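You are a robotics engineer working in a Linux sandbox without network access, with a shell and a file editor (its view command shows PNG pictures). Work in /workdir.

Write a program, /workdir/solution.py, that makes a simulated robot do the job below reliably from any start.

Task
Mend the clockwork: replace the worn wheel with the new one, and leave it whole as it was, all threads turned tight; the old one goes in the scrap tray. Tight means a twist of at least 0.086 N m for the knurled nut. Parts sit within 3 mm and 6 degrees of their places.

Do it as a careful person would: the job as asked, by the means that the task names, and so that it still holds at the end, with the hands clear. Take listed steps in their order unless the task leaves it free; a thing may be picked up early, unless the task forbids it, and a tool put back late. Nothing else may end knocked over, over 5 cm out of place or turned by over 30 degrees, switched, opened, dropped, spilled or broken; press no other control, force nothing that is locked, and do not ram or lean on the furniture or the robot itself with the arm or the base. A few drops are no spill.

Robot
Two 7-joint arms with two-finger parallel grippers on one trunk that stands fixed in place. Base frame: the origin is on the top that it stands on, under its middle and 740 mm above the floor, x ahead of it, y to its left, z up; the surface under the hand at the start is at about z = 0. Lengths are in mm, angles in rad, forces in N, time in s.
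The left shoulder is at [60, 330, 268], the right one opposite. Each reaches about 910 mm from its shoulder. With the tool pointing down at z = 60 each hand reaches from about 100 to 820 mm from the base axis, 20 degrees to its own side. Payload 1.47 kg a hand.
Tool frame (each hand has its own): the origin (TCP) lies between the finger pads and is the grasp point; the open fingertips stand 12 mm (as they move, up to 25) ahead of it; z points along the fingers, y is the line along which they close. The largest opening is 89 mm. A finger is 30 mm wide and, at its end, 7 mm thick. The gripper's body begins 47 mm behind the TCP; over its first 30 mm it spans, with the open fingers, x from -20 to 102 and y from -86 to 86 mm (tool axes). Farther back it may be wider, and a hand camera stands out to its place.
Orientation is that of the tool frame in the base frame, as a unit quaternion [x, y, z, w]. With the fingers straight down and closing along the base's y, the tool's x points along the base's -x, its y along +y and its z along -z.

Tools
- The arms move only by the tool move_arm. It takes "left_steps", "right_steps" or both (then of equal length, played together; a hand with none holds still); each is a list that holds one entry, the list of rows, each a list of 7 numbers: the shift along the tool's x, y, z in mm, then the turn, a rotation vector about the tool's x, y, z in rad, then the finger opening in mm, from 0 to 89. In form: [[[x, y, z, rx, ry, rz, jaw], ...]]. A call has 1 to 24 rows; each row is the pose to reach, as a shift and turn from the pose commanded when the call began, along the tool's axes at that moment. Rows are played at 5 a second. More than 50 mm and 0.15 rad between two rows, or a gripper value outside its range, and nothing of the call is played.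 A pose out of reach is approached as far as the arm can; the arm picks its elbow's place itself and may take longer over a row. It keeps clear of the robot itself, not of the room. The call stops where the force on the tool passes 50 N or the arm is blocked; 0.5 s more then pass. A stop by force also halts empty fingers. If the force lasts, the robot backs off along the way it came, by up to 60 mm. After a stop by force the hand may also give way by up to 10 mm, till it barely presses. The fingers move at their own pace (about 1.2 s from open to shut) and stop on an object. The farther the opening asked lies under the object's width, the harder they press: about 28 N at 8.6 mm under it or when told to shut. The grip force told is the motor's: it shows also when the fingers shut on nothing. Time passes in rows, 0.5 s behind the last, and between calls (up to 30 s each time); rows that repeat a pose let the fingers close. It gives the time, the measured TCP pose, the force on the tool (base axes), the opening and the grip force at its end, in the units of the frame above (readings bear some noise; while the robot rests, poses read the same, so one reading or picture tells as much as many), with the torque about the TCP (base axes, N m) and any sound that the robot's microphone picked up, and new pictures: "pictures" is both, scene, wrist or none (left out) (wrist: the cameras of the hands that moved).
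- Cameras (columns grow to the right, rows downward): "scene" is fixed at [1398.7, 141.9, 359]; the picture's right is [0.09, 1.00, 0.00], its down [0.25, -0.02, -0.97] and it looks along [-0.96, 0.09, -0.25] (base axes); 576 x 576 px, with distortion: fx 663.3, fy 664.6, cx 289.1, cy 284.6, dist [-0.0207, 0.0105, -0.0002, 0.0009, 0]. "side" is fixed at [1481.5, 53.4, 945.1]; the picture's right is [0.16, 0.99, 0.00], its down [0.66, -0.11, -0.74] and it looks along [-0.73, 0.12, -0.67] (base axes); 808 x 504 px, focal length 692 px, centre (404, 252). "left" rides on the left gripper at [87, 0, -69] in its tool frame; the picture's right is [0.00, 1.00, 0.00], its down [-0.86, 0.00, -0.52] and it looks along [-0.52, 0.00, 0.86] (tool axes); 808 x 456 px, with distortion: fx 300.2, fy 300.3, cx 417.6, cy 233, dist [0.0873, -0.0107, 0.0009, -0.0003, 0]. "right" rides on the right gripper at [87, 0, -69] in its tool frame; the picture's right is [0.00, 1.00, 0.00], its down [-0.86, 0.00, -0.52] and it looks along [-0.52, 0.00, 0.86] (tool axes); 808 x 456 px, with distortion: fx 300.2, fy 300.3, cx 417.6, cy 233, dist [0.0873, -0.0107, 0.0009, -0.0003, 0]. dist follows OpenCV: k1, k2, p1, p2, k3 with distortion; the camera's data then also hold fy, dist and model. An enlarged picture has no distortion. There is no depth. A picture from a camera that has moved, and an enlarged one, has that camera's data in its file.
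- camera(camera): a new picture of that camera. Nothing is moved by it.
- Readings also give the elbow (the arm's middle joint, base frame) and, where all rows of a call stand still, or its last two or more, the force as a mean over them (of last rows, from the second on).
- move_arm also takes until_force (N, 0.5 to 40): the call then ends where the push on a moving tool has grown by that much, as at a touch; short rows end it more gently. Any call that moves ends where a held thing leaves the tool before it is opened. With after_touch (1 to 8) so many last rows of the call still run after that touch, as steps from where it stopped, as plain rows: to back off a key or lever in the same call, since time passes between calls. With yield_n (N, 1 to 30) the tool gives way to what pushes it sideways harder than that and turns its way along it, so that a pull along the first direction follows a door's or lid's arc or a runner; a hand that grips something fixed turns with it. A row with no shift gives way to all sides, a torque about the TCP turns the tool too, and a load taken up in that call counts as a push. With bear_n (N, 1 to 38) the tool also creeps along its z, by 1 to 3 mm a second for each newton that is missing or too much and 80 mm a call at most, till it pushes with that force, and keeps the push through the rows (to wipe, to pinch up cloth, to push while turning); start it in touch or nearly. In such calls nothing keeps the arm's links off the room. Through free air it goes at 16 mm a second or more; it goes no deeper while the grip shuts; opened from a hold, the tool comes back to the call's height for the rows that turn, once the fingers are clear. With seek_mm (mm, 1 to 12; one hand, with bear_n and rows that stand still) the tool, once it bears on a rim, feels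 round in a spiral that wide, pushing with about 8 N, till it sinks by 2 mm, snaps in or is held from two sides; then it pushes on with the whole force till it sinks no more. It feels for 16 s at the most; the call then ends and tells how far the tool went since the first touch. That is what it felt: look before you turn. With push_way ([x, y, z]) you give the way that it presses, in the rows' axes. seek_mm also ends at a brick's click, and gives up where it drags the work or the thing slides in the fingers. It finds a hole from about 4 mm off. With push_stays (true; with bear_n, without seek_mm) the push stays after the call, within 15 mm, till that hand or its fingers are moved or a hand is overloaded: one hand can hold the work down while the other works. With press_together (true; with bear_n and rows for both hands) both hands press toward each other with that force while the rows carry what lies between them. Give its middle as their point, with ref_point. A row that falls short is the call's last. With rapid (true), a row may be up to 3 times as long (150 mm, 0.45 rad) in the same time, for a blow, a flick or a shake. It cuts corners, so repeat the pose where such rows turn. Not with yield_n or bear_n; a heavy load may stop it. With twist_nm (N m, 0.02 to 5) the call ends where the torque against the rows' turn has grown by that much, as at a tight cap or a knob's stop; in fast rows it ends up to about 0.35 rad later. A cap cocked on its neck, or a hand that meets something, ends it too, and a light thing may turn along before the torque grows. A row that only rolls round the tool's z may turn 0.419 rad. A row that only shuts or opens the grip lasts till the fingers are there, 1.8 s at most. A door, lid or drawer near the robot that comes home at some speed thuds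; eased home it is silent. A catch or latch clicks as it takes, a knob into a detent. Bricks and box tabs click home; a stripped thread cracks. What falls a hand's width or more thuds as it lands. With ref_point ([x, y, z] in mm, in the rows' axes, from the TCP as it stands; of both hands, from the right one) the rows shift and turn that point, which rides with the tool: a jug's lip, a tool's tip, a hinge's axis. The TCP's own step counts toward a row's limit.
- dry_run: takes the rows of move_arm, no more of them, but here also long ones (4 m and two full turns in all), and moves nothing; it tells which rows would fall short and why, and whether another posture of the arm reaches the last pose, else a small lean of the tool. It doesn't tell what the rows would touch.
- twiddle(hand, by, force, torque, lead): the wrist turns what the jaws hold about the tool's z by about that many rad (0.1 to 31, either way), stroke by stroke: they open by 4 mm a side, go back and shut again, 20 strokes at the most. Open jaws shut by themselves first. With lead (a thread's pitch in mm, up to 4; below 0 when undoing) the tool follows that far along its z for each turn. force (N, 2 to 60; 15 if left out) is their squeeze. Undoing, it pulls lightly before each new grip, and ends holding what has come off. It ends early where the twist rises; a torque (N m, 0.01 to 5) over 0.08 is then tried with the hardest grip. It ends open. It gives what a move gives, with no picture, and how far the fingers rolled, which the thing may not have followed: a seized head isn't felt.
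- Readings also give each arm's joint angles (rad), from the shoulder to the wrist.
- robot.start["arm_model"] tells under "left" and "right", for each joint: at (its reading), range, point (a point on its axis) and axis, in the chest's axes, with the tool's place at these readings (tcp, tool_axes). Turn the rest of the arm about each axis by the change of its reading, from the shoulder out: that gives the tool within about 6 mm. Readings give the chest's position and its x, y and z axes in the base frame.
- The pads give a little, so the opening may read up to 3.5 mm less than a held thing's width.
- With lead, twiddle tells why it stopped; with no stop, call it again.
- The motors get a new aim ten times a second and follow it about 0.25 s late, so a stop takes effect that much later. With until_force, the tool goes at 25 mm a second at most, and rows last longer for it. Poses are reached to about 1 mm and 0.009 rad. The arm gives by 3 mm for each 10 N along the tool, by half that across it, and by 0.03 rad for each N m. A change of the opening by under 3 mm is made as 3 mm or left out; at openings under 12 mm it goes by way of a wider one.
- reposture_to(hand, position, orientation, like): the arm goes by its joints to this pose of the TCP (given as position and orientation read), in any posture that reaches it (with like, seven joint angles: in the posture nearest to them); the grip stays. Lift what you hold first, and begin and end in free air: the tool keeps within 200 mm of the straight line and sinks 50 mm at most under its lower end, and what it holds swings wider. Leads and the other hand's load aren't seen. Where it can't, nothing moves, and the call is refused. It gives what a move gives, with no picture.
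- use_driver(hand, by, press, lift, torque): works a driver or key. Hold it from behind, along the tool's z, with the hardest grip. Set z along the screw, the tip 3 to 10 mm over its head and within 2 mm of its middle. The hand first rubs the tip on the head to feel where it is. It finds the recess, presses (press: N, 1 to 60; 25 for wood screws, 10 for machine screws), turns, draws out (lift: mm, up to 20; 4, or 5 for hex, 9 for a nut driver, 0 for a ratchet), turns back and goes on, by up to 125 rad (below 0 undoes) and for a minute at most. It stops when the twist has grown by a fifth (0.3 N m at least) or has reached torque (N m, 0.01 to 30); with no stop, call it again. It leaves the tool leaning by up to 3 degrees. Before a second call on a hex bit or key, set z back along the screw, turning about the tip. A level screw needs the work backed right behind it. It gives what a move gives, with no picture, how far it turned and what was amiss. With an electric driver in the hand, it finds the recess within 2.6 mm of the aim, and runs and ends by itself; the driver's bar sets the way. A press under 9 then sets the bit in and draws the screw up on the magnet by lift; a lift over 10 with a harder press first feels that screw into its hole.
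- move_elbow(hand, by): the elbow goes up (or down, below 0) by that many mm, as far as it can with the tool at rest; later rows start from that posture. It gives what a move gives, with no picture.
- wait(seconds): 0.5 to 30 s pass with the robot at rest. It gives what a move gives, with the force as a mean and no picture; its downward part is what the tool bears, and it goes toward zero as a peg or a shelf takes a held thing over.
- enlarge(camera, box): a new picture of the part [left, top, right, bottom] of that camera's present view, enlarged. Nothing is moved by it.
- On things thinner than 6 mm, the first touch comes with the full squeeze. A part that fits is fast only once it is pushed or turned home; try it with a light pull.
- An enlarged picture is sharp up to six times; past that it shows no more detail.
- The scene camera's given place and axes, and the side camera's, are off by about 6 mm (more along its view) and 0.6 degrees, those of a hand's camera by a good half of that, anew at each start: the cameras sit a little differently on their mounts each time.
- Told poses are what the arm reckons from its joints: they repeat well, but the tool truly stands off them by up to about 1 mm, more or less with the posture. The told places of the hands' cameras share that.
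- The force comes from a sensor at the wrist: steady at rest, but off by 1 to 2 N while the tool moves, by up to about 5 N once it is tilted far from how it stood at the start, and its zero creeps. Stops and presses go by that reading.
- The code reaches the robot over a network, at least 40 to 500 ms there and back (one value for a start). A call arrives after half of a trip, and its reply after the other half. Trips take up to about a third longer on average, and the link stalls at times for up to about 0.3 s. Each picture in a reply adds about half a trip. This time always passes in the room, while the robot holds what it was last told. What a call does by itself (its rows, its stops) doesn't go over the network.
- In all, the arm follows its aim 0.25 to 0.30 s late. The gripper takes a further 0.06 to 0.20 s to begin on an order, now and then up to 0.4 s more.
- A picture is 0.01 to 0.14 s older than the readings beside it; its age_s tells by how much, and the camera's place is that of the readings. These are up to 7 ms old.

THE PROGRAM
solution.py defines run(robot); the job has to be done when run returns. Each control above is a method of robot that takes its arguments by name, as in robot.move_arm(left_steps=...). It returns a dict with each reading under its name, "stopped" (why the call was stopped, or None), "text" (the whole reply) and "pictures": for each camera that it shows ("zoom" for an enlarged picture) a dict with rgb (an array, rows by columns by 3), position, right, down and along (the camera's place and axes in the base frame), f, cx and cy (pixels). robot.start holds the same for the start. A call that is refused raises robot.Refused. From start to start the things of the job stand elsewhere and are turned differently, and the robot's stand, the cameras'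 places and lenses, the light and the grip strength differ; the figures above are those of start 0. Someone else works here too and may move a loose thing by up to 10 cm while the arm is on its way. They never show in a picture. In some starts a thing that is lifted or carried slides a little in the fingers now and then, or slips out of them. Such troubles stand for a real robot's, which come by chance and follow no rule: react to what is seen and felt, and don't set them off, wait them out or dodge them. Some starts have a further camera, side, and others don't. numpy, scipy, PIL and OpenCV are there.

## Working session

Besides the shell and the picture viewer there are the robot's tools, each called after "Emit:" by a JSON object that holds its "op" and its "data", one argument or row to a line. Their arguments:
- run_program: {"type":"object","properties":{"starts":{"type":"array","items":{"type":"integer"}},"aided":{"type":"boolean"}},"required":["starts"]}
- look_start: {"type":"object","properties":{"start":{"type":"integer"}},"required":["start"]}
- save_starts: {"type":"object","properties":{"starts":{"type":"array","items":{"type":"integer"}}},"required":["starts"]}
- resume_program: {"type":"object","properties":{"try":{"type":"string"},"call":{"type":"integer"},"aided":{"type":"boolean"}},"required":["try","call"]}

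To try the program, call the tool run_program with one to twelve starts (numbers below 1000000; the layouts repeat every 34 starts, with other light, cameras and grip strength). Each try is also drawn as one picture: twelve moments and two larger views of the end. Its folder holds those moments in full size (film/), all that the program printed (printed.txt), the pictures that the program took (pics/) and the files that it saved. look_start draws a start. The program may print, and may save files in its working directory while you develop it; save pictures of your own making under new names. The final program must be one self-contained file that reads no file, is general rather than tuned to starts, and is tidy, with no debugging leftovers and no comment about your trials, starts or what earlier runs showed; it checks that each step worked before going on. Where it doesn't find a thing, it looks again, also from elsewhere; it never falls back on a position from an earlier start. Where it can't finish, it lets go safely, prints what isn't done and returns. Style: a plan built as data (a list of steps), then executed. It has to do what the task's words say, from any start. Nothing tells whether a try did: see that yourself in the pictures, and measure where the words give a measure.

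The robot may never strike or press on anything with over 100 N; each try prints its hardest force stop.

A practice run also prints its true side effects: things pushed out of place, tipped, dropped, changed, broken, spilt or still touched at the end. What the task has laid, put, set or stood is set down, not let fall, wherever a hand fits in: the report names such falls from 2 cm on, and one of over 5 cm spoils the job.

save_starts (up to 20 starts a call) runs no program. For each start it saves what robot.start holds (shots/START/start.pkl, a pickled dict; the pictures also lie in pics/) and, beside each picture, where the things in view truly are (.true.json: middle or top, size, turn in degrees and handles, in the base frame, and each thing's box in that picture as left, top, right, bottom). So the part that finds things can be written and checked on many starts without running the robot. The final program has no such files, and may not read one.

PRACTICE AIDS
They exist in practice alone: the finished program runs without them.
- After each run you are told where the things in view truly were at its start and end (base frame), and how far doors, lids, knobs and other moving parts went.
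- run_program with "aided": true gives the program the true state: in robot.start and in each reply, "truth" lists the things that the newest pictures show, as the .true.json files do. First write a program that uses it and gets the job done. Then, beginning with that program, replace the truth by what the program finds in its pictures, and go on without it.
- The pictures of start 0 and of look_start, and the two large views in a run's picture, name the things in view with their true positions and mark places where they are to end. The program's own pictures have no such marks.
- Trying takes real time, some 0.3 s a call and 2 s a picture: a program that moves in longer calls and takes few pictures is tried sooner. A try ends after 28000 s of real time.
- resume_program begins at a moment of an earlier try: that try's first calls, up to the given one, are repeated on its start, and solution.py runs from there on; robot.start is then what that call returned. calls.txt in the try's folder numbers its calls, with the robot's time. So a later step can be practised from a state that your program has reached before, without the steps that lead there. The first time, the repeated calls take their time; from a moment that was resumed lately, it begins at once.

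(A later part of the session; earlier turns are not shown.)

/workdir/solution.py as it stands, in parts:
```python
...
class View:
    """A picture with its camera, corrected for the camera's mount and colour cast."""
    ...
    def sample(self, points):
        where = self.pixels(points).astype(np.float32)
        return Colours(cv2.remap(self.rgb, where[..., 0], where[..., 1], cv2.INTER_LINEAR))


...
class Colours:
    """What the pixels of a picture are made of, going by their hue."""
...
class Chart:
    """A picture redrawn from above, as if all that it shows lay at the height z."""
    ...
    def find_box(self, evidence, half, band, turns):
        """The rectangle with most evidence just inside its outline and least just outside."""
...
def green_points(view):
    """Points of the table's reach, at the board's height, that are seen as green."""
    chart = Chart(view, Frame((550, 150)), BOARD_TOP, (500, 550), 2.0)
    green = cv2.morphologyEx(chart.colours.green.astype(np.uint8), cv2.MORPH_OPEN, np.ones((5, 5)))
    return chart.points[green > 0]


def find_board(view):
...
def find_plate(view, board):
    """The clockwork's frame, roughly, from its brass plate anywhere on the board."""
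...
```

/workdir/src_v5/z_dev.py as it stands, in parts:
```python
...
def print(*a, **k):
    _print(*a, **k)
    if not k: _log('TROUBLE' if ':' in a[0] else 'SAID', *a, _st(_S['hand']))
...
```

View /workdir/runs/045_start352/pics/000_side.png

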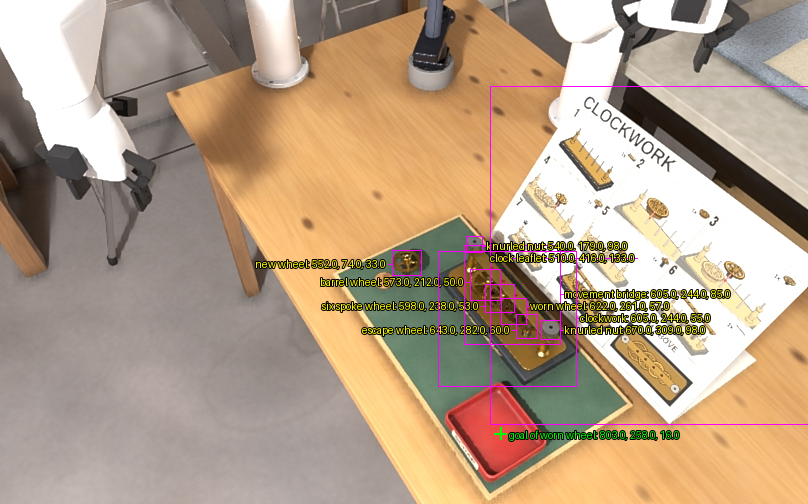

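Emit:
{"op": "run_program", "data": {
  "starts": [346,347,348,349,350,351,352,353,354,355,356,357]
}}

```text
start 346: the program ran to its end; ended at 893 s after 407 calls; force stops 0; side effects: none; picture: runs/046_start346/film.png
truly, at the start (base frame, mm): barrel wheel middle [502.0, 283.0, 50.0], turned 45.0 degrees; six spoke wheel middle [528.0, 308.0, 53.0], turned 45.0 degrees; escape wheel middle [572.0, 353.0, 60.0], turned 45.0 degrees; new wheel middle [411.0, 192.0, 33.0], turned -129.0 degrees; movement bridge middle [534.0, 315.0, 85.0], turned 45.0 degrees; knurled nut middle [469.0, 250.0, 98.0], turned 45.0 degrees; knurled nut middle [599.0, 380.0, 98.0], turned 45.0 degrees; worn wheel middle [551.0, 332.0, 57.0], turned 45.0 degrees; scrap tray top [732.0, 329.0, 16.0], turned 45.0 degrees; clock leaflet middle [327.0, 489.0, 133.0], turned 44.0 degrees; clockwork middle [534.0, 315.0, 55.0], turned 45.0 degrees; green project board middle [576.0, 272.0, 16.0], turned 45.0 degrees; scrap tray middle [732.0, 329.0, 23.0], turned 45.0 degrees
truly, at the end (base frame, mm): barrel wheel middle [502.0, 283.0, 50.0], turned 45.0 degrees; six spoke wheel middle [527.0, 309.0, 53.0], turned 45.0 degrees; escape wheel middle [571.0, 353.0, 60.0], turned 45.0 degrees; new wheel middle [550.0, 332.0, 57.0], turned -129.0 degrees; movement bridge middle [534.0, 314.0, 84.0], turned 45.0 degrees; knurled nut middle [469.0, 250.0, 98.0], turned 79.0 degrees; knurled nut middle [599.0, 380.0, 98.0], turned 79.0 degrees; worn wheel middle [722.0, 326.0, 37.0], turned 0.0 degrees; scrap tray top [732.0, 329.0, 16.0], turned 45.0 degrees; clockwork middle [534.0, 315.0, 55.0], turned 45.0 degrees; green project board middle [576.0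, 272.0, 16.0], turned 45.0 degrees; scrap tray middle [732.0, 329.0, 23.0], turned 45.0 degrees; clock leaflet middle [327.0, 489.0, 133.0], turned 44.0 degrees
The clockwork is mended.

start 347: the program ran to its end; ended at 1259 s after 636 calls; force stops 0; side effects: none; picture: runs/046_start347/film.png
truly, at the start (base frame, mm): barrel wheel middle [396.0, 248.0, 50.0], turned 45.0 degrees; six spoke wheel middle [421.0, 273.0, 53.0], turned 45.0 degrees; escape wheel middle [466.0, 318.0, 60.0], turned 45.0 degrees; new wheel middle [458.0, 103.0, 33.0], turned 38.0 degrees; movement bridge middle [428.0, 279.0, 85.0], turned 45.0 degrees; knurled nut middle [363.0, 214.0, 98.0], turned 45.0 degrees; knurled nut middle [493.0, 344.0, 98.0], turned 45.0 degrees; worn wheel middle [445.0, 296.0, 57.0], turned 45.0 degrees; scrap tray top [626.0, 294.0, 16.0], turned 45.0 degrees; clock leaflet middle [326.0, 507.0, 133.0], turned 37.0 degrees; clockwork middle [428.0, 279.0, 55.0], turned 45.0 degrees; green project board middle [470.0, 237.0, 16.0], turned 45.0 degrees; scrap tray middle [626.0, 294.0, 23.0], turned 45.0 degrees
truly, at the end (base frame, mm): barrel wheel middle [396.0, 247.0, 50.0], turned 45.0 degrees; six spoke wheel middle [421.0, 273.0, 53.0], turned 45.0 degrees; escape wheel middle [465.0, 318.0, 60.0], turned 45.0 degrees; new wheel middle [444.0, 296.0, 57.0], turned -126.0 degrees; movement bridge middle [428.0, 279.0, 84.0], turned 45.0 degrees; knurled nut middle [363.0, 214.0, 98.0], turned 81.0 degrees; knurled nut middle [492.0, 345.0, 98.0], turned 79.0 degrees; worn wheel middle [616.0, 292.0, 37.0], turned 0.0 degrees; scrap tray top [626.0, 293.0, 16.0], turned 45.0 degrees; clockwork middle [428.0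, 279.0, 55.0], turned 45.0 degrees; green project board middle [470.0, 237.0, 16.0], turned 45.0 degrees; scrap tray middle [626.0, 293.0, 23.0], turned 45.0 degrees; clock leaflet middle [326.0, 507.0, 133.0], turned 37.0 degrees
fit the new wheel: the new wheel has slid between the fingers
fit the new wheel: it slipped out of the fingers
fit the new wheel: it slipped out of the fingers
fit the new wheel: it slipped out of the fingers
fit the new wheel: there is no room or reach for the new wheel
fit the new wheel: the new wheel does not go down to its seat
fit the new wheel: the new wheel does not go down to its seat
fit the new wheel: the fingers met something on their way to the new wheel
The clockwork is mended.

start 348: the program ran to its end; ended at 939 s after 437 calls; force stops 0; side effects: none; picture: runs/046_start348/film.png
truly, at the start (base frame, mm): barrel wheel middle [502.0, 212.0, 50.0], turned 45.0 degrees; six spoke wheel middle [528.0, 238.0, 53.0], turned 45.0 degrees; escape wheel middle [572.0, 282.0, 60.0], turned 45.0 degrees; new wheel middle [467.0, 8.0, 33.0], turned -159.0 degrees; movement bridge middle [534.0, 244.0, 85.0], turned 45.0 degrees; knurled nut middle [469.0, 179.0, 98.0], turned 45.0 degrees; knurled nut middle [599.0, 309.0, 98.0], turned 45.0 degrees; worn wheel middle [551.0, 261.0, 57.0], turned 45.0 degrees; scrap tray top [732.0, 258.0, 16.0], turned 45.0 degrees; clock leaflet middle [367.0, 439.0, 133.0], turned 51.0 degrees; green project board middle [576.0, 202.0, 16.0], turned 45.0 degrees; clockwork middle [534.0, 244.0, 55.0], turned 45.0 degrees
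truly, at the end (base frame, mm): barrel wheel middle [501.0, 212.0, 50.0], turned 45.0 degrees; six spoke wheel middle [527.0, 238.0, 53.0], turned 45.0 degrees; escape wheel middle [572.0, 283.0, 60.0], turned 45.0 degrees; new wheel middle [550.0, 261.0, 57.0], turned -159.0 degrees; movement bridge middle [533.0, 244.0, 84.0], turned 45.0 degrees; knurled nut middle [468.0, 179.0, 98.0], turned -154.0 degrees; knurled nut middle [598.0, 309.0, 98.0], turned 76.0 degrees; worn wheel middle [721.0, 257.0, 37.0], turned 0.0 degrees; scrap tray top [732.0, 258.0, 16.0], turned 45.0 degrees; clockwork middle [533.0, 244.0, 55.0], turned 45.0 degrees; green project board middle [576.0, 201.0, 16.0], turned 45.0 degrees; scrap tray middle [732.0, 258.0, 23.0], turned 45.0 degrees; clock leaflet middle [367.0, 439.0, 133.0], turned 51.0 degrees
screw the near nut tight: the near nut does not stand where it stood
The clockwork is mended.

start 349: the program ran to its end; ended at 808 s after 409 calls; force stops 0; side effects: none; picture: runs/046_start349/film.png
truly, at the start (base frame, mm): barrel wheel middle [431.0, 212.0, 50.0], turned 45.0 degrees; six spoke wheel middle [457.0, 238.0, 53.0], turned 45.0 degrees; escape wheel middle [501.0, 282.0, 60.0], turned 45.0 degrees; new wheel middle [470.0, 23.0, 33.0], turned 118.0 degrees; movement bridge middle [463.0, 244.0, 85.0], turned 45.0 degrees; knurled nut middle [398.0, 179.0, 98.0], turned 45.0 degrees; knurled nut middle [528.0, 309.0, 98.0], turned 45.0 degrees; worn wheel middle [480.0, 261.0, 57.0], turned 45.0 degrees; scrap tray top [661.0, 258.0, 16.0], turned 45.0 degrees; clock leaflet middle [341.0, 474.0, 133.0], turned 50.0 degrees; green project board middle [506.0, 202.0, 16.0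], turned 45.0 degrees; clockwork middle [463.0, 244.0, 55.0], turned 45.0 degrees; scrap tray middle [661.0, 258.0, 23.0], turned 45.0 degrees
truly, at the end (base frame, mm): barrel wheel middle [431.0, 213.0, 50.0], turned 45.0 degrees; six spoke wheel middle [456.0, 238.0, 53.0], turned 45.0 degrees; escape wheel middle [501.0, 283.0, 60.0], turned 47.0 degrees; new wheel middle [479.0, 262.0, 57.0], turned -152.0 degrees; movement bridge middle [462.0, 245.0, 84.0], turned 45.0 degrees; knurled nut middle [398.0, 179.0, 98.0], turned 77.0 degrees; knurled nut middle [528.0, 310.0, 98.0], turned 76.0 degrees; worn wheel middle [651.0, 257.0, 37.0], turned 5.0 degrees; scrap tray top [661.0, 258.0, 16.0], turned 45.0 degrees; clockwork middle [463.0, 244.0, 55.0], turned 45.0 degrees; green project board middle [505.0, 202.0, 16.0], turned 45.0 degrees; scrap tray middle [661.0, 258.0, 23.0], turned 45.0 degrees; clock leaflet middle [341.0, 474.0, 133.0], turned 50.0 degrees
The clockwork is mended.

start 350: the program ran to its end; ended at 816 s after 400 calls; force stops 0; side effects: none; picture: runs/046_start350/film.png
truly, at the start (base frame, mm): barrel wheel middle [502.0, 212.0, 50.0], turned 45.0 degrees; six spoke wheel middle [527.0, 238.0, 53.0], turned 45.0 degrees; escape wheel middle [572.0, 282.0, 60.0], turned 45.0 degrees; new wheel middle [472.0, 38.0, 33.0], turned -147.0 degrees; movement bridge middle [534.0, 244.0, 85.0], turned 45.0 degrees; knurled nut middle [469.0, 179.0, 98.0], turned 45.0 degrees; knurled nut middle [599.0, 309.0, 98.0], turned 45.0 degrees; worn wheel middle [551.0, 261.0, 57.0], turned 45.0 degrees; scrap tray top [732.0, 258.0, 16.0], turned 45.0 degrees; clock leaflet middle [346.0, 438.0,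 133.0], turned 41.0 degrees; clockwork middle [534.0, 244.0, 55.0], turned 45.0 degrees; green project board middle [576.0, 202.0, 16.0], turned 45.0 degrees
truly, at the end (base frame, mm): barrel wheel middle [502.0, 212.0, 50.0], turned 45.0 degrees; six spoke wheel middle [527.0, 237.0, 53.0], turned 45.0 degrees; escape wheel middle [572.0, 282.0, 60.0], turned 44.0 degrees; new wheel middle [551.0, 261.0, 57.0], turned -104.0 degrees; movement bridge middle [534.0, 244.0, 84.0], turned 45.0 degrees; knurled nut middle [469.0, 179.0, 98.0], turned 79.0 degrees; knurled nut middle [599.0, 309.0, 98.0], turned 74.0 degrees; worn wheel middle [722.0, 257.0, 37.0], turned 0.0 degrees; scrap tray top [732.0, 258.0, 16.0], turned 45.0 degrees; clockwork middle [534.0, 244.0, 55.0], turned 45.0 degrees; green project board middle [576.0, 201.0, 16.0], turned 45.0 degrees; scrap tray middle [732.0, 258.0, 23.0], turned 45.0 degrees; clock leaflet middle [346.0, 438.0, 133.0], turned 41.0 degrees
The clockwork is mended.

start 351: the program ran to its end; ended at 788 s after 395 calls; force stops 0; side effects: none; picture: runs/046_start351/film.png
truly, at the start (base frame, mm): barrel wheel middle [573.0, 212.0, 50.0], turned 45.0 degrees; six spoke wheel middle [598.0, 238.0, 53.0], turned 45.0 degrees; escape wheel middle [643.0, 282.0, 60.0], turned 45.0 degrees; new wheel middle [597.0, 69.0, 33.0], turned 1.0 degrees; movement bridge middle [605.0, 244.0, 85.0], turned 45.0 degrees; knurled nut middle [539.0, 179.0, 98.0], turned 45.0 degrees; knurled nut middle [670.0, 309.0, 98.0], turned 45.0 degrees; worn wheel middle [621.0, 261.0, 57.0], turned 45.0 degrees; scrap tray top [803.0, 258.0, 16.0], turned 45.0 degrees; clock leaflet middle [504.0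, 468.0, 133.0], turned 32.0 degrees; green project board middle [647.0, 202.0, 16.0], turned 45.0 degrees; clockwork middle [605.0, 244.0, 55.0], turned 45.0 degrees
truly, at the end (base frame, mm): barrel wheel middle [572.0, 213.0, 50.0], turned 45.0 degrees; six spoke wheel middle [597.0, 238.0, 53.0], turned 45.0 degrees; escape wheel middle [642.0, 282.0, 60.0], turned 45.0 degrees; new wheel middle [621.0, 261.0, 57.0], turned 0.0 degrees; movement bridge middle [604.0, 244.0, 84.0], turned 45.0 degrees; knurled nut middle [539.0, 179.0, 98.0], turned 77.0 degrees; knurled nut middle [669.0, 309.0, 98.0], turned 76.0 degrees; worn wheel middle [809.0, 281.0, 32.0], turned 93.0 degrees; scrap tray top [802.0, 258.0, 16.0], turned 45.0 degrees; clockwork middle [604.0, 244.0, 55.0], turned 45.0 degrees; green project board middle [647.0, 202.0, 16.0], turned 45.0 degrees; scrap tray middle [802.0, 258.0, 23.0], turned 45.0 degrees; clock leaflet middle [504.0, 468.0, 133.0], turned 32.0 degrees
The clockwork is mended.

start 352: the program ran to its end; ended at 823 s after 405 calls; force stops 0; side effects: none; picture: runs/046_start352/film.png
truly, at the start (base frame, mm): barrel wheel middle [573.0, 212.0, 50.0], turned 45.0 degrees; six spoke wheel middle [598.0, 238.0, 53.0], turned 45.0 degrees; escape wheel middle [643.0, 282.0, 60.0], turned 45.0 degrees; new wheel middle [552.0, 74.0, 33.0], turned 24.0 degrees; movement bridge middle [605.0, 244.0, 85.0], turned 45.0 degrees; knurled nut middle [540.0, 179.0, 98.0], turned 45.0 degrees; knurled nut middle [670.0, 309.0, 98.0], turned 45.0 degrees; worn wheel middle [622.0, 261.0, 57.0], turned 45.0 degrees; scrap tray top [803.0, 258.0, 16.0], turned 45.0 degrees; clock leaflet middle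 [510.0, 416.0, 133.0], turned 46.0 degrees; clockwork middle [605.0, 244.0, 55.0], turned 45.0 degrees
truly, at the end (base frame, mm): barrel wheel middle [573.0, 211.0, 50.0], turned 45.0 degrees; six spoke wheel middle [598.0, 237.0, 53.0], turned 45.0 degrees; escape wheel middle [642.0, 281.0, 60.0], turned 44.0 degrees; new wheel middle [621.0, 260.0, 57.0], turned 114.0 degrees; movement bridge middle [605.0, 243.0, 84.0], turned 45.0 degrees; knurled nut middle [539.0, 178.0, 98.0], turned 83.0 degrees; knurled nut middle [669.0, 308.0, 98.0], turned 76.0 degrees; worn wheel middle [786.0, 257.0, 32.0], turned 9.0 degrees; scrap tray top [803.0, 258.0, 16.0], turned 45.0 degrees; clockwork middle [604.0, 243.0, 55.0], turned 45.0 degrees; green project board middle [647.0, 201.0, 16.0], turned 45.0 degrees; scrap tray middle [803.0, 258.0, 23.0], turned 45.0 degrees; clock leaflet middle [510.0, 416.0, 133.0], turned 46.0 degrees
The clockwork is mended.

start 353: the program ran to its end; ended at 851 s after 398 calls; force stops 0; side effects: none; picture: runs/046_start353/film.png
truly, at the start (base frame, mm): barrel wheel middle [537.0, 247.0, 50.0], turned 45.0 degrees; six spoke wheel middle [563.0, 273.0, 53.0], turned 45.0 degrees; escape wheel middle [607.0, 317.0, 60.0], turned 45.0 degrees; new wheel middle [436.0, 180.0, 33.0], turned 90.0 degrees; movement bridge middle [569.0, 279.0, 85.0], turned 45.0 degrees; knurled nut middle [504.0, 214.0, 98.0], turned 45.0 degrees; knurled nut middle [634.0, 344.0, 98.0], turned 45.0 degrees; worn wheel middle [586.0, 296.0, 57.0], turned 45.0 degrees; scrap tray top [767.0, 293.0, 16.0], turned 45.0 degrees; clock leaflet middle [381.0, 457.0, 133.0], turned 58.0 degrees; clockwork middle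 [569.0, 279.0, 55.0], turned 45.0 degrees; green project board middle [612.0, 237.0, 16.0], turned 45.0 degrees; scrap tray middle [767.0, 293.0, 23.0], turned 45.0 degrees
truly, at the end (base frame, mm): barrel wheel middle [537.0, 248.0, 50.0], turned 45.0 degrees; six spoke wheel middle [563.0, 273.0, 53.0], turned 45.0 degrees; escape wheel middle [607.0, 318.0, 60.0], turned 45.0 degrees; new wheel middle [586.0, 297.0, 57.0], turned 180.0 degrees; movement bridge middle [569.0, 280.0, 84.0], turned 45.0 degrees; knurled nut middle [504.0, 214.0, 98.0], turned 74.0 degrees; knurled nut middle [634.0, 345.0, 98.0], turned 75.0 degrees; worn wheel middle [762.0, 292.0, 37.0], turned 0.0 degrees; scrap tray top [768.0, 293.0, 16.0], turned 45.0 degrees; clockwork middle [569.0, 280.0, 55.0], turned 45.0 degrees; green project board middle [612.0, 237.0, 16.0], turned 45.0 degrees; scrap tray middle [768.0, 293.0, 23.0], turned 45.0 degrees; clock leaflet middle [381.0, 457.0, 133.0], turned 58.0 degrees
The clockwork is mended.

start 354: the program ran to its end; ended at 213 s after 163 calls; force stops 0; side effects: none; picture: runs/046_start354/film.png
truly, at the start (base frame, mm): barrel wheel middle [502.0, 283.0, 50.0], turned 45.0 degrees; six spoke wheel middle [527.0, 308.0, 53.0], turned 45.0 degrees; escape wheel middle [572.0, 353.0, 60.0], turned 45.0 degrees; new wheel middle [417.0, 81.0, 21.0], turned -30.0 degrees; movement bridge middle [534.0, 315.0, 85.0], turned 45.0 degrees; knurled nut middle [469.0, 250.0, 98.0], turned 45.0 degrees; knurled nut middle [599.0, 380.0, 98.0], turned 45.0 degrees; worn wheel middle [551.0, 332.0, 57.0], turned 45.0 degrees; scrap tray top [660.0, 255.0, 16.0], turned 127.0 degrees; clock leaflet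 middle [438.0, 523.0, 133.0], turned 36.0 degrees; clockwork middle [534.0, 315.0, 55.0], turned 45.0 degrees
truly, at the end (base frame, mm): barrel wheel middle [502.0, 283.0, 50.0], turned 45.0 degrees; six spoke wheel middle [527.0, 308.0, 53.0], turned 45.0 degrees; escape wheel middle [572.0, 353.0, 60.0], turned 45.0 degrees; new wheel middle [417.0, 81.0, 21.0], turned -30.0 degrees; movement bridge middle [534.0, 315.0, 85.0], turned 45.0 degrees; knurled nut middle [469.0, 250.0, 98.0], turned 45.0 degrees; knurled nut middle [599.0, 380.0, 98.0], turned 45.0 degrees; worn wheel middle [551.0, 332.0, 57.0], turned 45.0 degrees; scrap tray top [660.0, 255.0, 16.0], turned 127.0 degrees; clockwork middle [534.0, 315.0, 55.0], turned 45.0 degrees; scrap tray middle [660.0, 255.0, 23.0], turned 127.0 degrees; green project board middle [576.0, 272.0, 16.0], turned 45.0 degrees; clock leaflet middle [438.0, 523.0, 133.0], turned 36.0 degrees
find the clockwork: the clockwork is not to be found
find the clockwork: the clockwork is not to be found
find the clockwork: the clockwork is not to be found
find the clockwork: the clockwork is not to be found
find the clockwork: the clockwork is not to be found
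find the clockwork: the clockwork is not to be found
find the clockwork: the clockwork is not to be found
find the clockwork: the clockwork is not to be found
find the clockwork: the clockwork is not to be found
find the clockwork: the clockwork is not to be found
Not done: find the clockwork; calibrate the hand camera; find the new wheel; unscrew the near nut; unscrew the far nut; lift off the bridge; lift off the escape wheel; put the worn wheel in the scrap tray; fit the new wheel; refit the escape wheel; refit the bridge; screw the far nut tight; screw the near nut tight; take the hand clear

start 355: the program ran to its end; ended at 773 s after 405 calls; force stops 0; side effects: none; picture: runs/046_start355/film.png
truly, at the start (base frame, mm): barrel wheel middle [502.0, 212.0, 50.0], turned 45.0 degrees; six spoke wheel middle [527.0, 238.0, 53.0], turned 45.0 degrees; escape wheel middle [572.0, 282.0, 60.0], turned 45.0 degrees; new wheel middle [436.0, 57.0, 33.0], turned -160.0 degrees; movement bridge middle [534.0, 244.0, 85.0], turned 45.0 degrees; knurled nut middle [469.0, 179.0, 98.0], turned 45.0 degrees; knurled nut middle [599.0, 309.0, 98.0], turned 45.0 degrees; worn wheel middle [551.0, 261.0, 57.0], turned 45.0 degrees; scrap tray top [732.0, 258.0, 16.0], turned 45.0 degrees; clock leaflet middle [397.0, 466.0, 133.0], turned 28.0 degrees; clockwork middle [534.0, 244.0, 55.0], turned 45.0 degrees; green project board middle [576.0, 202.0, 16.0], turned 45.0 degrees
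truly, at the end (base frame, mm): barrel wheel middle [503.0, 212.0, 50.0], turned 45.0 degrees; six spoke wheel middle [528.0, 237.0, 53.0], turned 45.0 degrees; escape wheel middle [573.0, 282.0, 60.0], turned 45.0 degrees; new wheel middle [551.0, 261.0, 57.0], turned -160.0 degrees; movement bridge middle [535.0, 243.0, 84.0], turned 45.0 degrees; knurled nut middle [469.0, 178.0, 98.0], turned 79.0 degrees; knurled nut middle [599.0, 309.0, 98.0], turned 76.0 degrees; worn wheel middle [721.0, 258.0, 37.0], turned 0.0 degrees; scrap tray top [732.0, 258.0, 16.0], turned 45.0 degrees; clockwork middle [534.0, 244.0, 55.0], turned 45.0 degrees; green project board middle [577.0, 201.0, 16.0], turned 45.0 degrees; scrap tray middle [732.0, 258.0, 23.0], turned 45.0 degrees; clock leaflet middle [397.0, 466.0, 133.0], turned 28.0 degrees
The clockwork is mended.

start 356: the program ran to its end; ended at 902 s after 454 calls; force stops 0; side effects: none; picture: runs/046_start356/film.png
truly, at the start (base frame, mm): barrel wheel middle [431.0, 212.0, 50.0], turned 45.0 degrees; six spoke wheel middle [457.0, 238.0, 53.0], turned 45.0 degrees; escape wheel middle [501.0, 282.0, 60.0], turned 45.0 degrees; new wheel middle [466.0, 108.0, 33.0], turned 59.0 degrees; movement bridge middle [463.0, 244.0, 85.0], turned 45.0 degrees; knurled nut middle [398.0, 179.0, 98.0], turned 45.0 degrees; knurled nut middle [528.0, 309.0, 98.0], turned 45.0 degrees; worn wheel middle [480.0, 261.0, 57.0], turned 45.0 degrees; scrap tray top [586.0, 189.0, 16.0], turned 29.0 degrees; clock leaflet middle [358.0, 453.0, 133.0], turned 50.0 degrees; green project board middle [506.0, 202.0, 16.0], turned 45.0 degrees; scrap tray middle [586.0, 189.0, 23.0], turned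 29.0 degrees; clockwork middle [463.0, 244.0, 55.0], turned 45.0 degrees
truly, at the end (base frame, mm): barrel wheel middle [429.0, 213.0, 50.0], turned 44.0 degrees; six spoke wheel middle [455.0, 238.0, 53.0], turned 44.0 degrees; escape wheel middle [500.0, 282.0, 60.0], turned 44.0 degrees; new wheel middle [479.0, 261.0, 57.0], turned 58.0 degrees; movement bridge middle [462.0, 244.0, 84.0], turned 44.0 degrees; knurled nut middle [396.0, 180.0, 98.0], turned -147.0 degrees; knurled nut middle [527.0, 309.0, 98.0], turned 76.0 degrees; worn wheel middle [576.0, 190.0, 37.0], turned 0.0 degrees; scrap tray top [586.0, 189.0, 16.0], turned 29.0 degrees; scrap tray middle [586.0, 189.0, 23.0], turned 29.0 degrees; clockwork middle [461.0, 244.0, 55.0], turned 44.0 degrees; green project board middle [506.0, 201.0, 16.0], turned 45.0 degrees; clock leaflet middle [358.0, 453.0, 133.0], turned 50.0 degrees
unscrew the near nut: it slipped out of the fingers
screw the near nut tight: the near nut has slid between the fingers
The clockwork is mended.

start 357: the program ran to its end; ended at 790 s after 399 calls; force stops 0; side effects: none; picture: runs/046_start357/film.png
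truly, at the start (base frame, mm): barrel wheel middle [502.0, 283.0, 50.0], turned 45.0 degrees; six spoke wheel middle [527.0, 308.0, 53.0], turned 45.0 degrees; escape wheel middle [572.0, 353.0, 60.0], turned 45.0 degrees; new wheel middle [459.0, 163.0, 33.0], turned 26.0 degrees; movement bridge middle [534.0, 315.0, 85.0], turned 45.0 degrees; knurled nut middle [469.0, 250.0, 98.0], turned 45.0 degrees; knurled nut middle [599.0, 380.0, 98.0], turned 45.0 degrees; worn wheel middle [551.0, 332.0, 57.0], turned 45.0 degrees; scrap tray top [660.0, 265.0, 16.0], turned 48.0 degrees; clock leaflet middle [355.0, 472.0, 133.0], turned 52.0 degrees; green project board middle [576.0, 272.0, 16.0], turned 45.0 degrees; clockwork middle [534.0, 315.0, 55.0], turned 45.0 degrees; scrap tray middle [660.0, 265.0, 23.0], turned 48.0 degrees
truly, at the end (base frame, mm): barrel wheel middle [502.0, 283.0, 50.0], turned 45.0 degrees; six spoke wheel middle [527.0, 308.0, 53.0], turned 45.0 degrees; escape wheel middle [572.0, 353.0, 60.0], turned 45.0 degrees; new wheel middle [550.0, 332.0, 57.0], turned 27.0 degrees; movement bridge middle [534.0, 314.0, 84.0], turned 45.0 degrees; knurled nut middle [469.0, 249.0, 98.0], turned 74.0 degrees; knurled nut middle [598.0, 380.0, 98.0], turned 75.0 degrees; worn wheel middle [650.0, 266.0, 37.0], turned 1.0 degrees; scrap tray top [660.0, 265.0, 16.0], turned 48.0 degrees; scrap tray middle [660.0, 265.0, 23.0], turned 48.0 degrees; clockwork middle [533.0, 315.0, 55.0], turned 45.0 degrees; green project board middle [576.0, 272.0, 16.0], turned 45.0 degrees; clock leaflet middle [355.0, 472.0, 133.0], turned 52.0 degrees
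The clockwork is mended.
```

```bash
cd /workdir && ls runs/046_start354 runs/046_start354/pics | head -40; ls runs/046_start354/pics | wc -l; head -30 runs/046_start354/calls.txt | cut -c1-200
```

```text
runs/046_start354:
calls.txt
film
film.png
pics
printed.txt
solution.py

runs/046_start354/pics:
000_left.json
000_left.png
000_right.json
000_right.png
000_scene.json
000_scene.png
000_side.json
000_side.png
009_left.json
009_left.png
011_left.json
011_left.png
013_left.json
013_left.png
016_left.json
016_left.png
018_left.json
018_left.png
020_left.json
020_left.png
023_left.json
023_left.png
028_left.json
028_left.png
031_left.json
031_left.png
033_left.json
033_left.png
036_left.json
036_left.png
038_left.json
148
1 5.0 s move_arm
2 6.2 s move_arm
3 7.7 s reposture_to
4 9.1 s reposture_to
5 10.4 s reposture_to
6 15.3 s reposture_to
7 15.6 s camera
8 17.4 s reposture_to
9 17.6 s camera
10 19.8 s reposture_to
11 20.0 s camera
12 21.8 s reposture_to
13 22.1 s camera
14 24.0 s reposture_to
15 24.2 s camera
16 26.7 s reposture_to
17 27.0 s camera
18 28.9 s reposture_to
19 29.2 s camera
20 34.4 s move_arm
21 35.6 s move_arm
22 37.9 s reposture_to
23 38.1 s camera
24 39.7 s reposture_to
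25 40.0 s camera
26 42.8 s reposture_to
27 43.0 s camera
28 45.0 s reposture_to
29 45.2 s camera
30 47.2 s reposture_to
```

View /workdir/runs/046_start354/film.png

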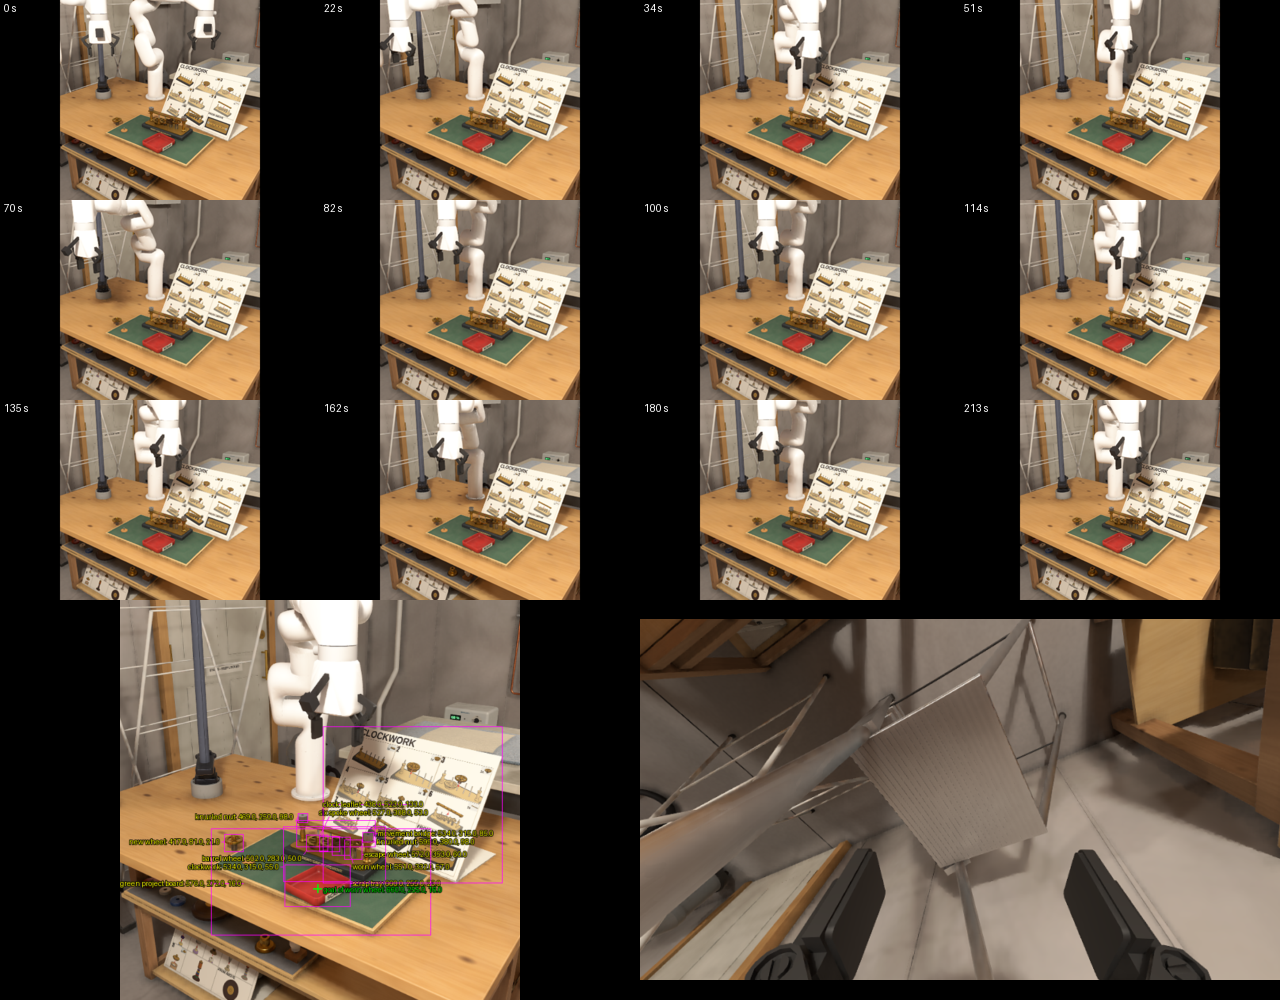

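```bash
cd /workdir && cat > x/f354.py <<'EOF'
import sys, json, glob, numpy as np, cv2
sys.path.insert(0,'/workdir')
from PIL import Image
import solution as S
def load(p):
    d=json.load(open(p.replace('.png','.json'))); d['rgb']=np.array(Image.open(p).convert('RGB'))
    for k in ('position','right','down','along'): d[k]=np.array(d[k],float)
    return d
if __name__=='__main__':
  for p in sorted(glob.glob('runs/046_start354/pics/*.png'))[:12]:
    v=S.View(load(p)); g=S.green_points(v); b=S.find_board(v)
    r=cv2.minAreaRect(g[:,:2].astype(np.float32)) if len(g) else None
    print(p[-14:], v.eye.round(), len(g), r and (np.round(r[0]),np.round(r[1]),round(r[2])), b is not None, np.median(v.sample(g[::20,None]).rgb[:,0],axis=0) if len(g) else None)
EOF
python3 x/f354.py; ls runs/046_start354/pics | sed -n 9,14p
```

```text
s/000_left.png [269. 533. 440.] 0 None False None
/000_right.png [303.  29. 428.] 12235 (array([574., 267.]), array([417., 241.]), 44) True [75.8916   94.987305 72.109375]
/000_scene.png [1624.  100.  611.] 14031 (array([572., 272.]), array([421., 238.]), 45) True [ 88.24756 106.49707  79.81592]
s/000_side.png [ 266. -674.  872.] 13490 (array([575., 281.]), array([422., 242.]), 45) True [ 88.72656 106.39844  80.8125 ]
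s/009_left.png [623. 150. 409.] 528 (array([620., 318.]), array([277., 223.]), 43) False [107.484375 118.        80.25    ]
s/011_left.png [511.  89. 409.] 506 (array([633., 300.]), array([283., 174.]), 44) False [102.146484 110.86182   75.9043  ]
s/013_left.png [682.  88. 409.] 469 (array([619., 319.]), array([277., 225.]), 43) False [108.930664 118.30762   81.03711 ]
s/016_left.png [ 511. -112.  409.] 351 (array([696., 282.]), array([324., 146.]), 76) False [ 98.05664 106.       72.80029]
s/018_left.png [632. -78. 410.] 348 (array([632., 298.]), array([279., 177.]), 43) False [102.65869  112.30957   76.706055]
s/020_left.png [511. 239. 410.] 212 (array([646., 461.]), array([25., 79.]), 67) False [ 93.74609 101.17969  68.59375]
s/023_left.png [681. 239. 410.] 543 (array([634., 303.]), array([283., 181.]), 43) False [ 98.104004 106.87695   72.93555 ]
s/028_left.png [624. 152. 410.] 670 (array([617., 319.]), array([285., 229.]), 43) False [ 97.59473 105.36865  72.43457]
009_left.json
009_left.png
011_left.json
011_left.png
013_left.json
013_left.png
```

View /workdir/runs/046_start354/pics/009_left.png

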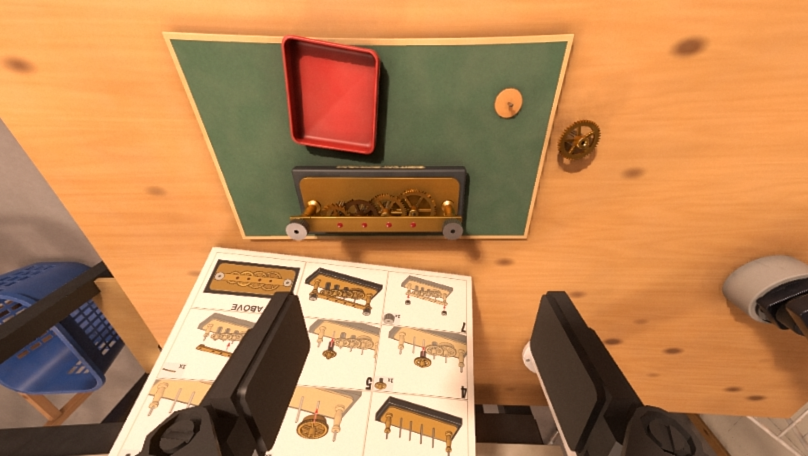

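```bash
cd /workdir && cat > x/casts.py <<'EOF'
import sys, json, glob, numpy as np, cv2, os
sys.path.insert(0,'/workdir'); sys.path.insert(0,'/workdir/x')
import solution as S
from f354 import load
def board_gains(picture):
    for warmth in (0, 0.1, -0.1, 0.2):
        view = S.View(picture, gains=1 + warmth * np.array([-1, 0, 1]))
        if S.find_board(view):
            pts=S.green_points(view)
            seen = np.median(S.View(picture).sample(pts[::20, None]).rgb[:, 0], axis=0)
            gains = S.BOARD_GREEN / seen
            return gains / gains.mean(), warmth, len(pts), seen
rows=[]
for d in sorted(glob.glob('runs/0[234]*_start*')):
    n=int(d[5:8])
    if n not in (20,29,30,32,37,44,46): continue
    ps=[p for p in sorted(glob.glob(d+'/pics/*_left.png')) if not os.path.basename(p).startswith('000')]
    pic=load(ps[0]); r=board_gains(pic)
    if r is None: print(d,'NONE'); continue
    v=S.View(pic,gains=r[0]); b=S.find_board(v); c=b and S.find_plate(v,b)
    rows.append((d[5:],*r,len(S.green_points(v)),bool(c),(pic['rgb'][...,0]>250).mean()))
rows.sort(key=lambda r:r[1][0])
for r in rows[:8]+rows[-6:]: print(r[0], r[1].round(2), r[2], r[3], r[4].round(), r[5], r[6], round(r[7],2))
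G=np.array([r[1] for r in rows]); print(len(rows), G.mean(0).round(3), G.std(0).round(3), all(r[6] for r in rows))
L=np.array([r[4].mean() for r in rows]); print('light', L.min(), L.mean(), L.max())
EOF
python3 x/casts.py
```

```text
046_start354 [0.81 1.02 1.17] 0.1 14033 [103. 108.  75.] 15142 False 0.29
020_start200 [0.91 1.02 1.07] 0 14277 [ 94. 111.  85.] 15159 True 0.19
030_start223 [0.92 1.   1.08] 0 14974 [59. 70. 52.] 15586 True 0.0
029_start220 [0.92 1.01 1.07] 0 13819 [ 93. 112.  84.] 14600 True 0.14
046_start353 [0.92 1.01 1.07] 0 14596 [80. 96. 72.] 15138 True 0.03
046_start346 [0.92 1.01 1.06] 0 13943 [80. 95. 73.] 14610 True 0.0
020_start202 [0.94 1.02 1.05] 0 14969 [65. 79. 61.] 15509 True 0.0
037_start273 [0.94 1.03 1.04] 0 14089 [68. 82. 65.] 14773 True 0.0
046_start347 [1.03 1.   0.97] 0 14834 [72. 98. 81.] 14704 True 0.0
037_start302 [1.03 1.01 0.96] 0 15230 [ 75. 101.  85.] 15176 True 0.0
044_start330 [1.04 0.99 0.97] 0 14970 [63. 87. 71.] 14721 True 0.0
020_start204 [1.05 1.   0.95] 0 15587 [54. 75. 63.] 15435 True 0.0
032_start261 [1.05 1.03 0.92] 0 14872 [ 76. 103.  92.] 14930 True 0.0
046_start349 [1.06 1.   0.94] 0 14956 [ 74. 103.  87.] 14698 True 0.0
74 [0.982 1.016 1.002] [0.039 0.009 0.04 ] False
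light 60.46126 82.08301 107.93457
```

```bash
cd /workdir && cat > x/f354b.py <<'EOF'
import sys, json, glob, numpy as np, cv2, os
sys.path.insert(0,'/workdir'); sys.path.insert(0,'/workdir/x')
import solution as S
from f354 import load
from PIL import Image
pic=load('runs/046_start354/pics/009_left.png')
rgb=pic['rgb']
for name,(x,y) in dict(board1=(230,100),board2=(440,100),board3=(495,200),wood=(650,100),leaflet=(440,335),plate=(330,186),plinth=(380,172),nut=(297,226),tray=(335,100),floor=(20,220)).items():
    print(name, rgb[y-2:y+3,x-2:x+3].reshape(-1,3).mean(0).round())
out=[]
for g in ([1,1,1],[.9,1,1.1],[.81,1.02,1.17]):
    v=S.View(pic,gains=np.array(g,float)); c=S.Colours(v.rgb)
    m=np.zeros_like(rgb); m[c.wood]=(200,150,100); m[c.grey]=(160,160,160); m[c.green]=(0,150,0); m[c.brass]=(255,255,0); m[c.crimson]=(255,0,0); m[c.rust]=(120,50,0)
    out.append(np.hstack([np.clip(v.rgb,0,255).astype(np.uint8)[:300,130:680], m[:300,130:680]]))
    b=S.find_board(v)
    if b:
        chart = S.Chart(v, b, S.PLATE_TOP, S.BOARD + 80, 2.0)
        print(g, chart.find_box(chart.colours.brass * 1.0 - chart.colours.grey, S.PLATE, 5, np.arange(-45, 45, 1.5))[1])
Image.fromarray(np.vstack(out)).save('v/f354.png')
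EOF
python3 x/f354b.py
```

```text
board1 [119. 123.  86.]
board2 [105. 113.  78.]
board3 [93. 98. 68.]
wood [254. 161.  88.]
leaflet [187. 146. 107.]
plate [159.  94.  31.]
plinth [90. 77. 67.]
nut [207. 171. 148.]
tray [239.  75.  59.]
floor [152. 119.  99.]
[0.9, 1, 1.1] 0.4640410840511322
```

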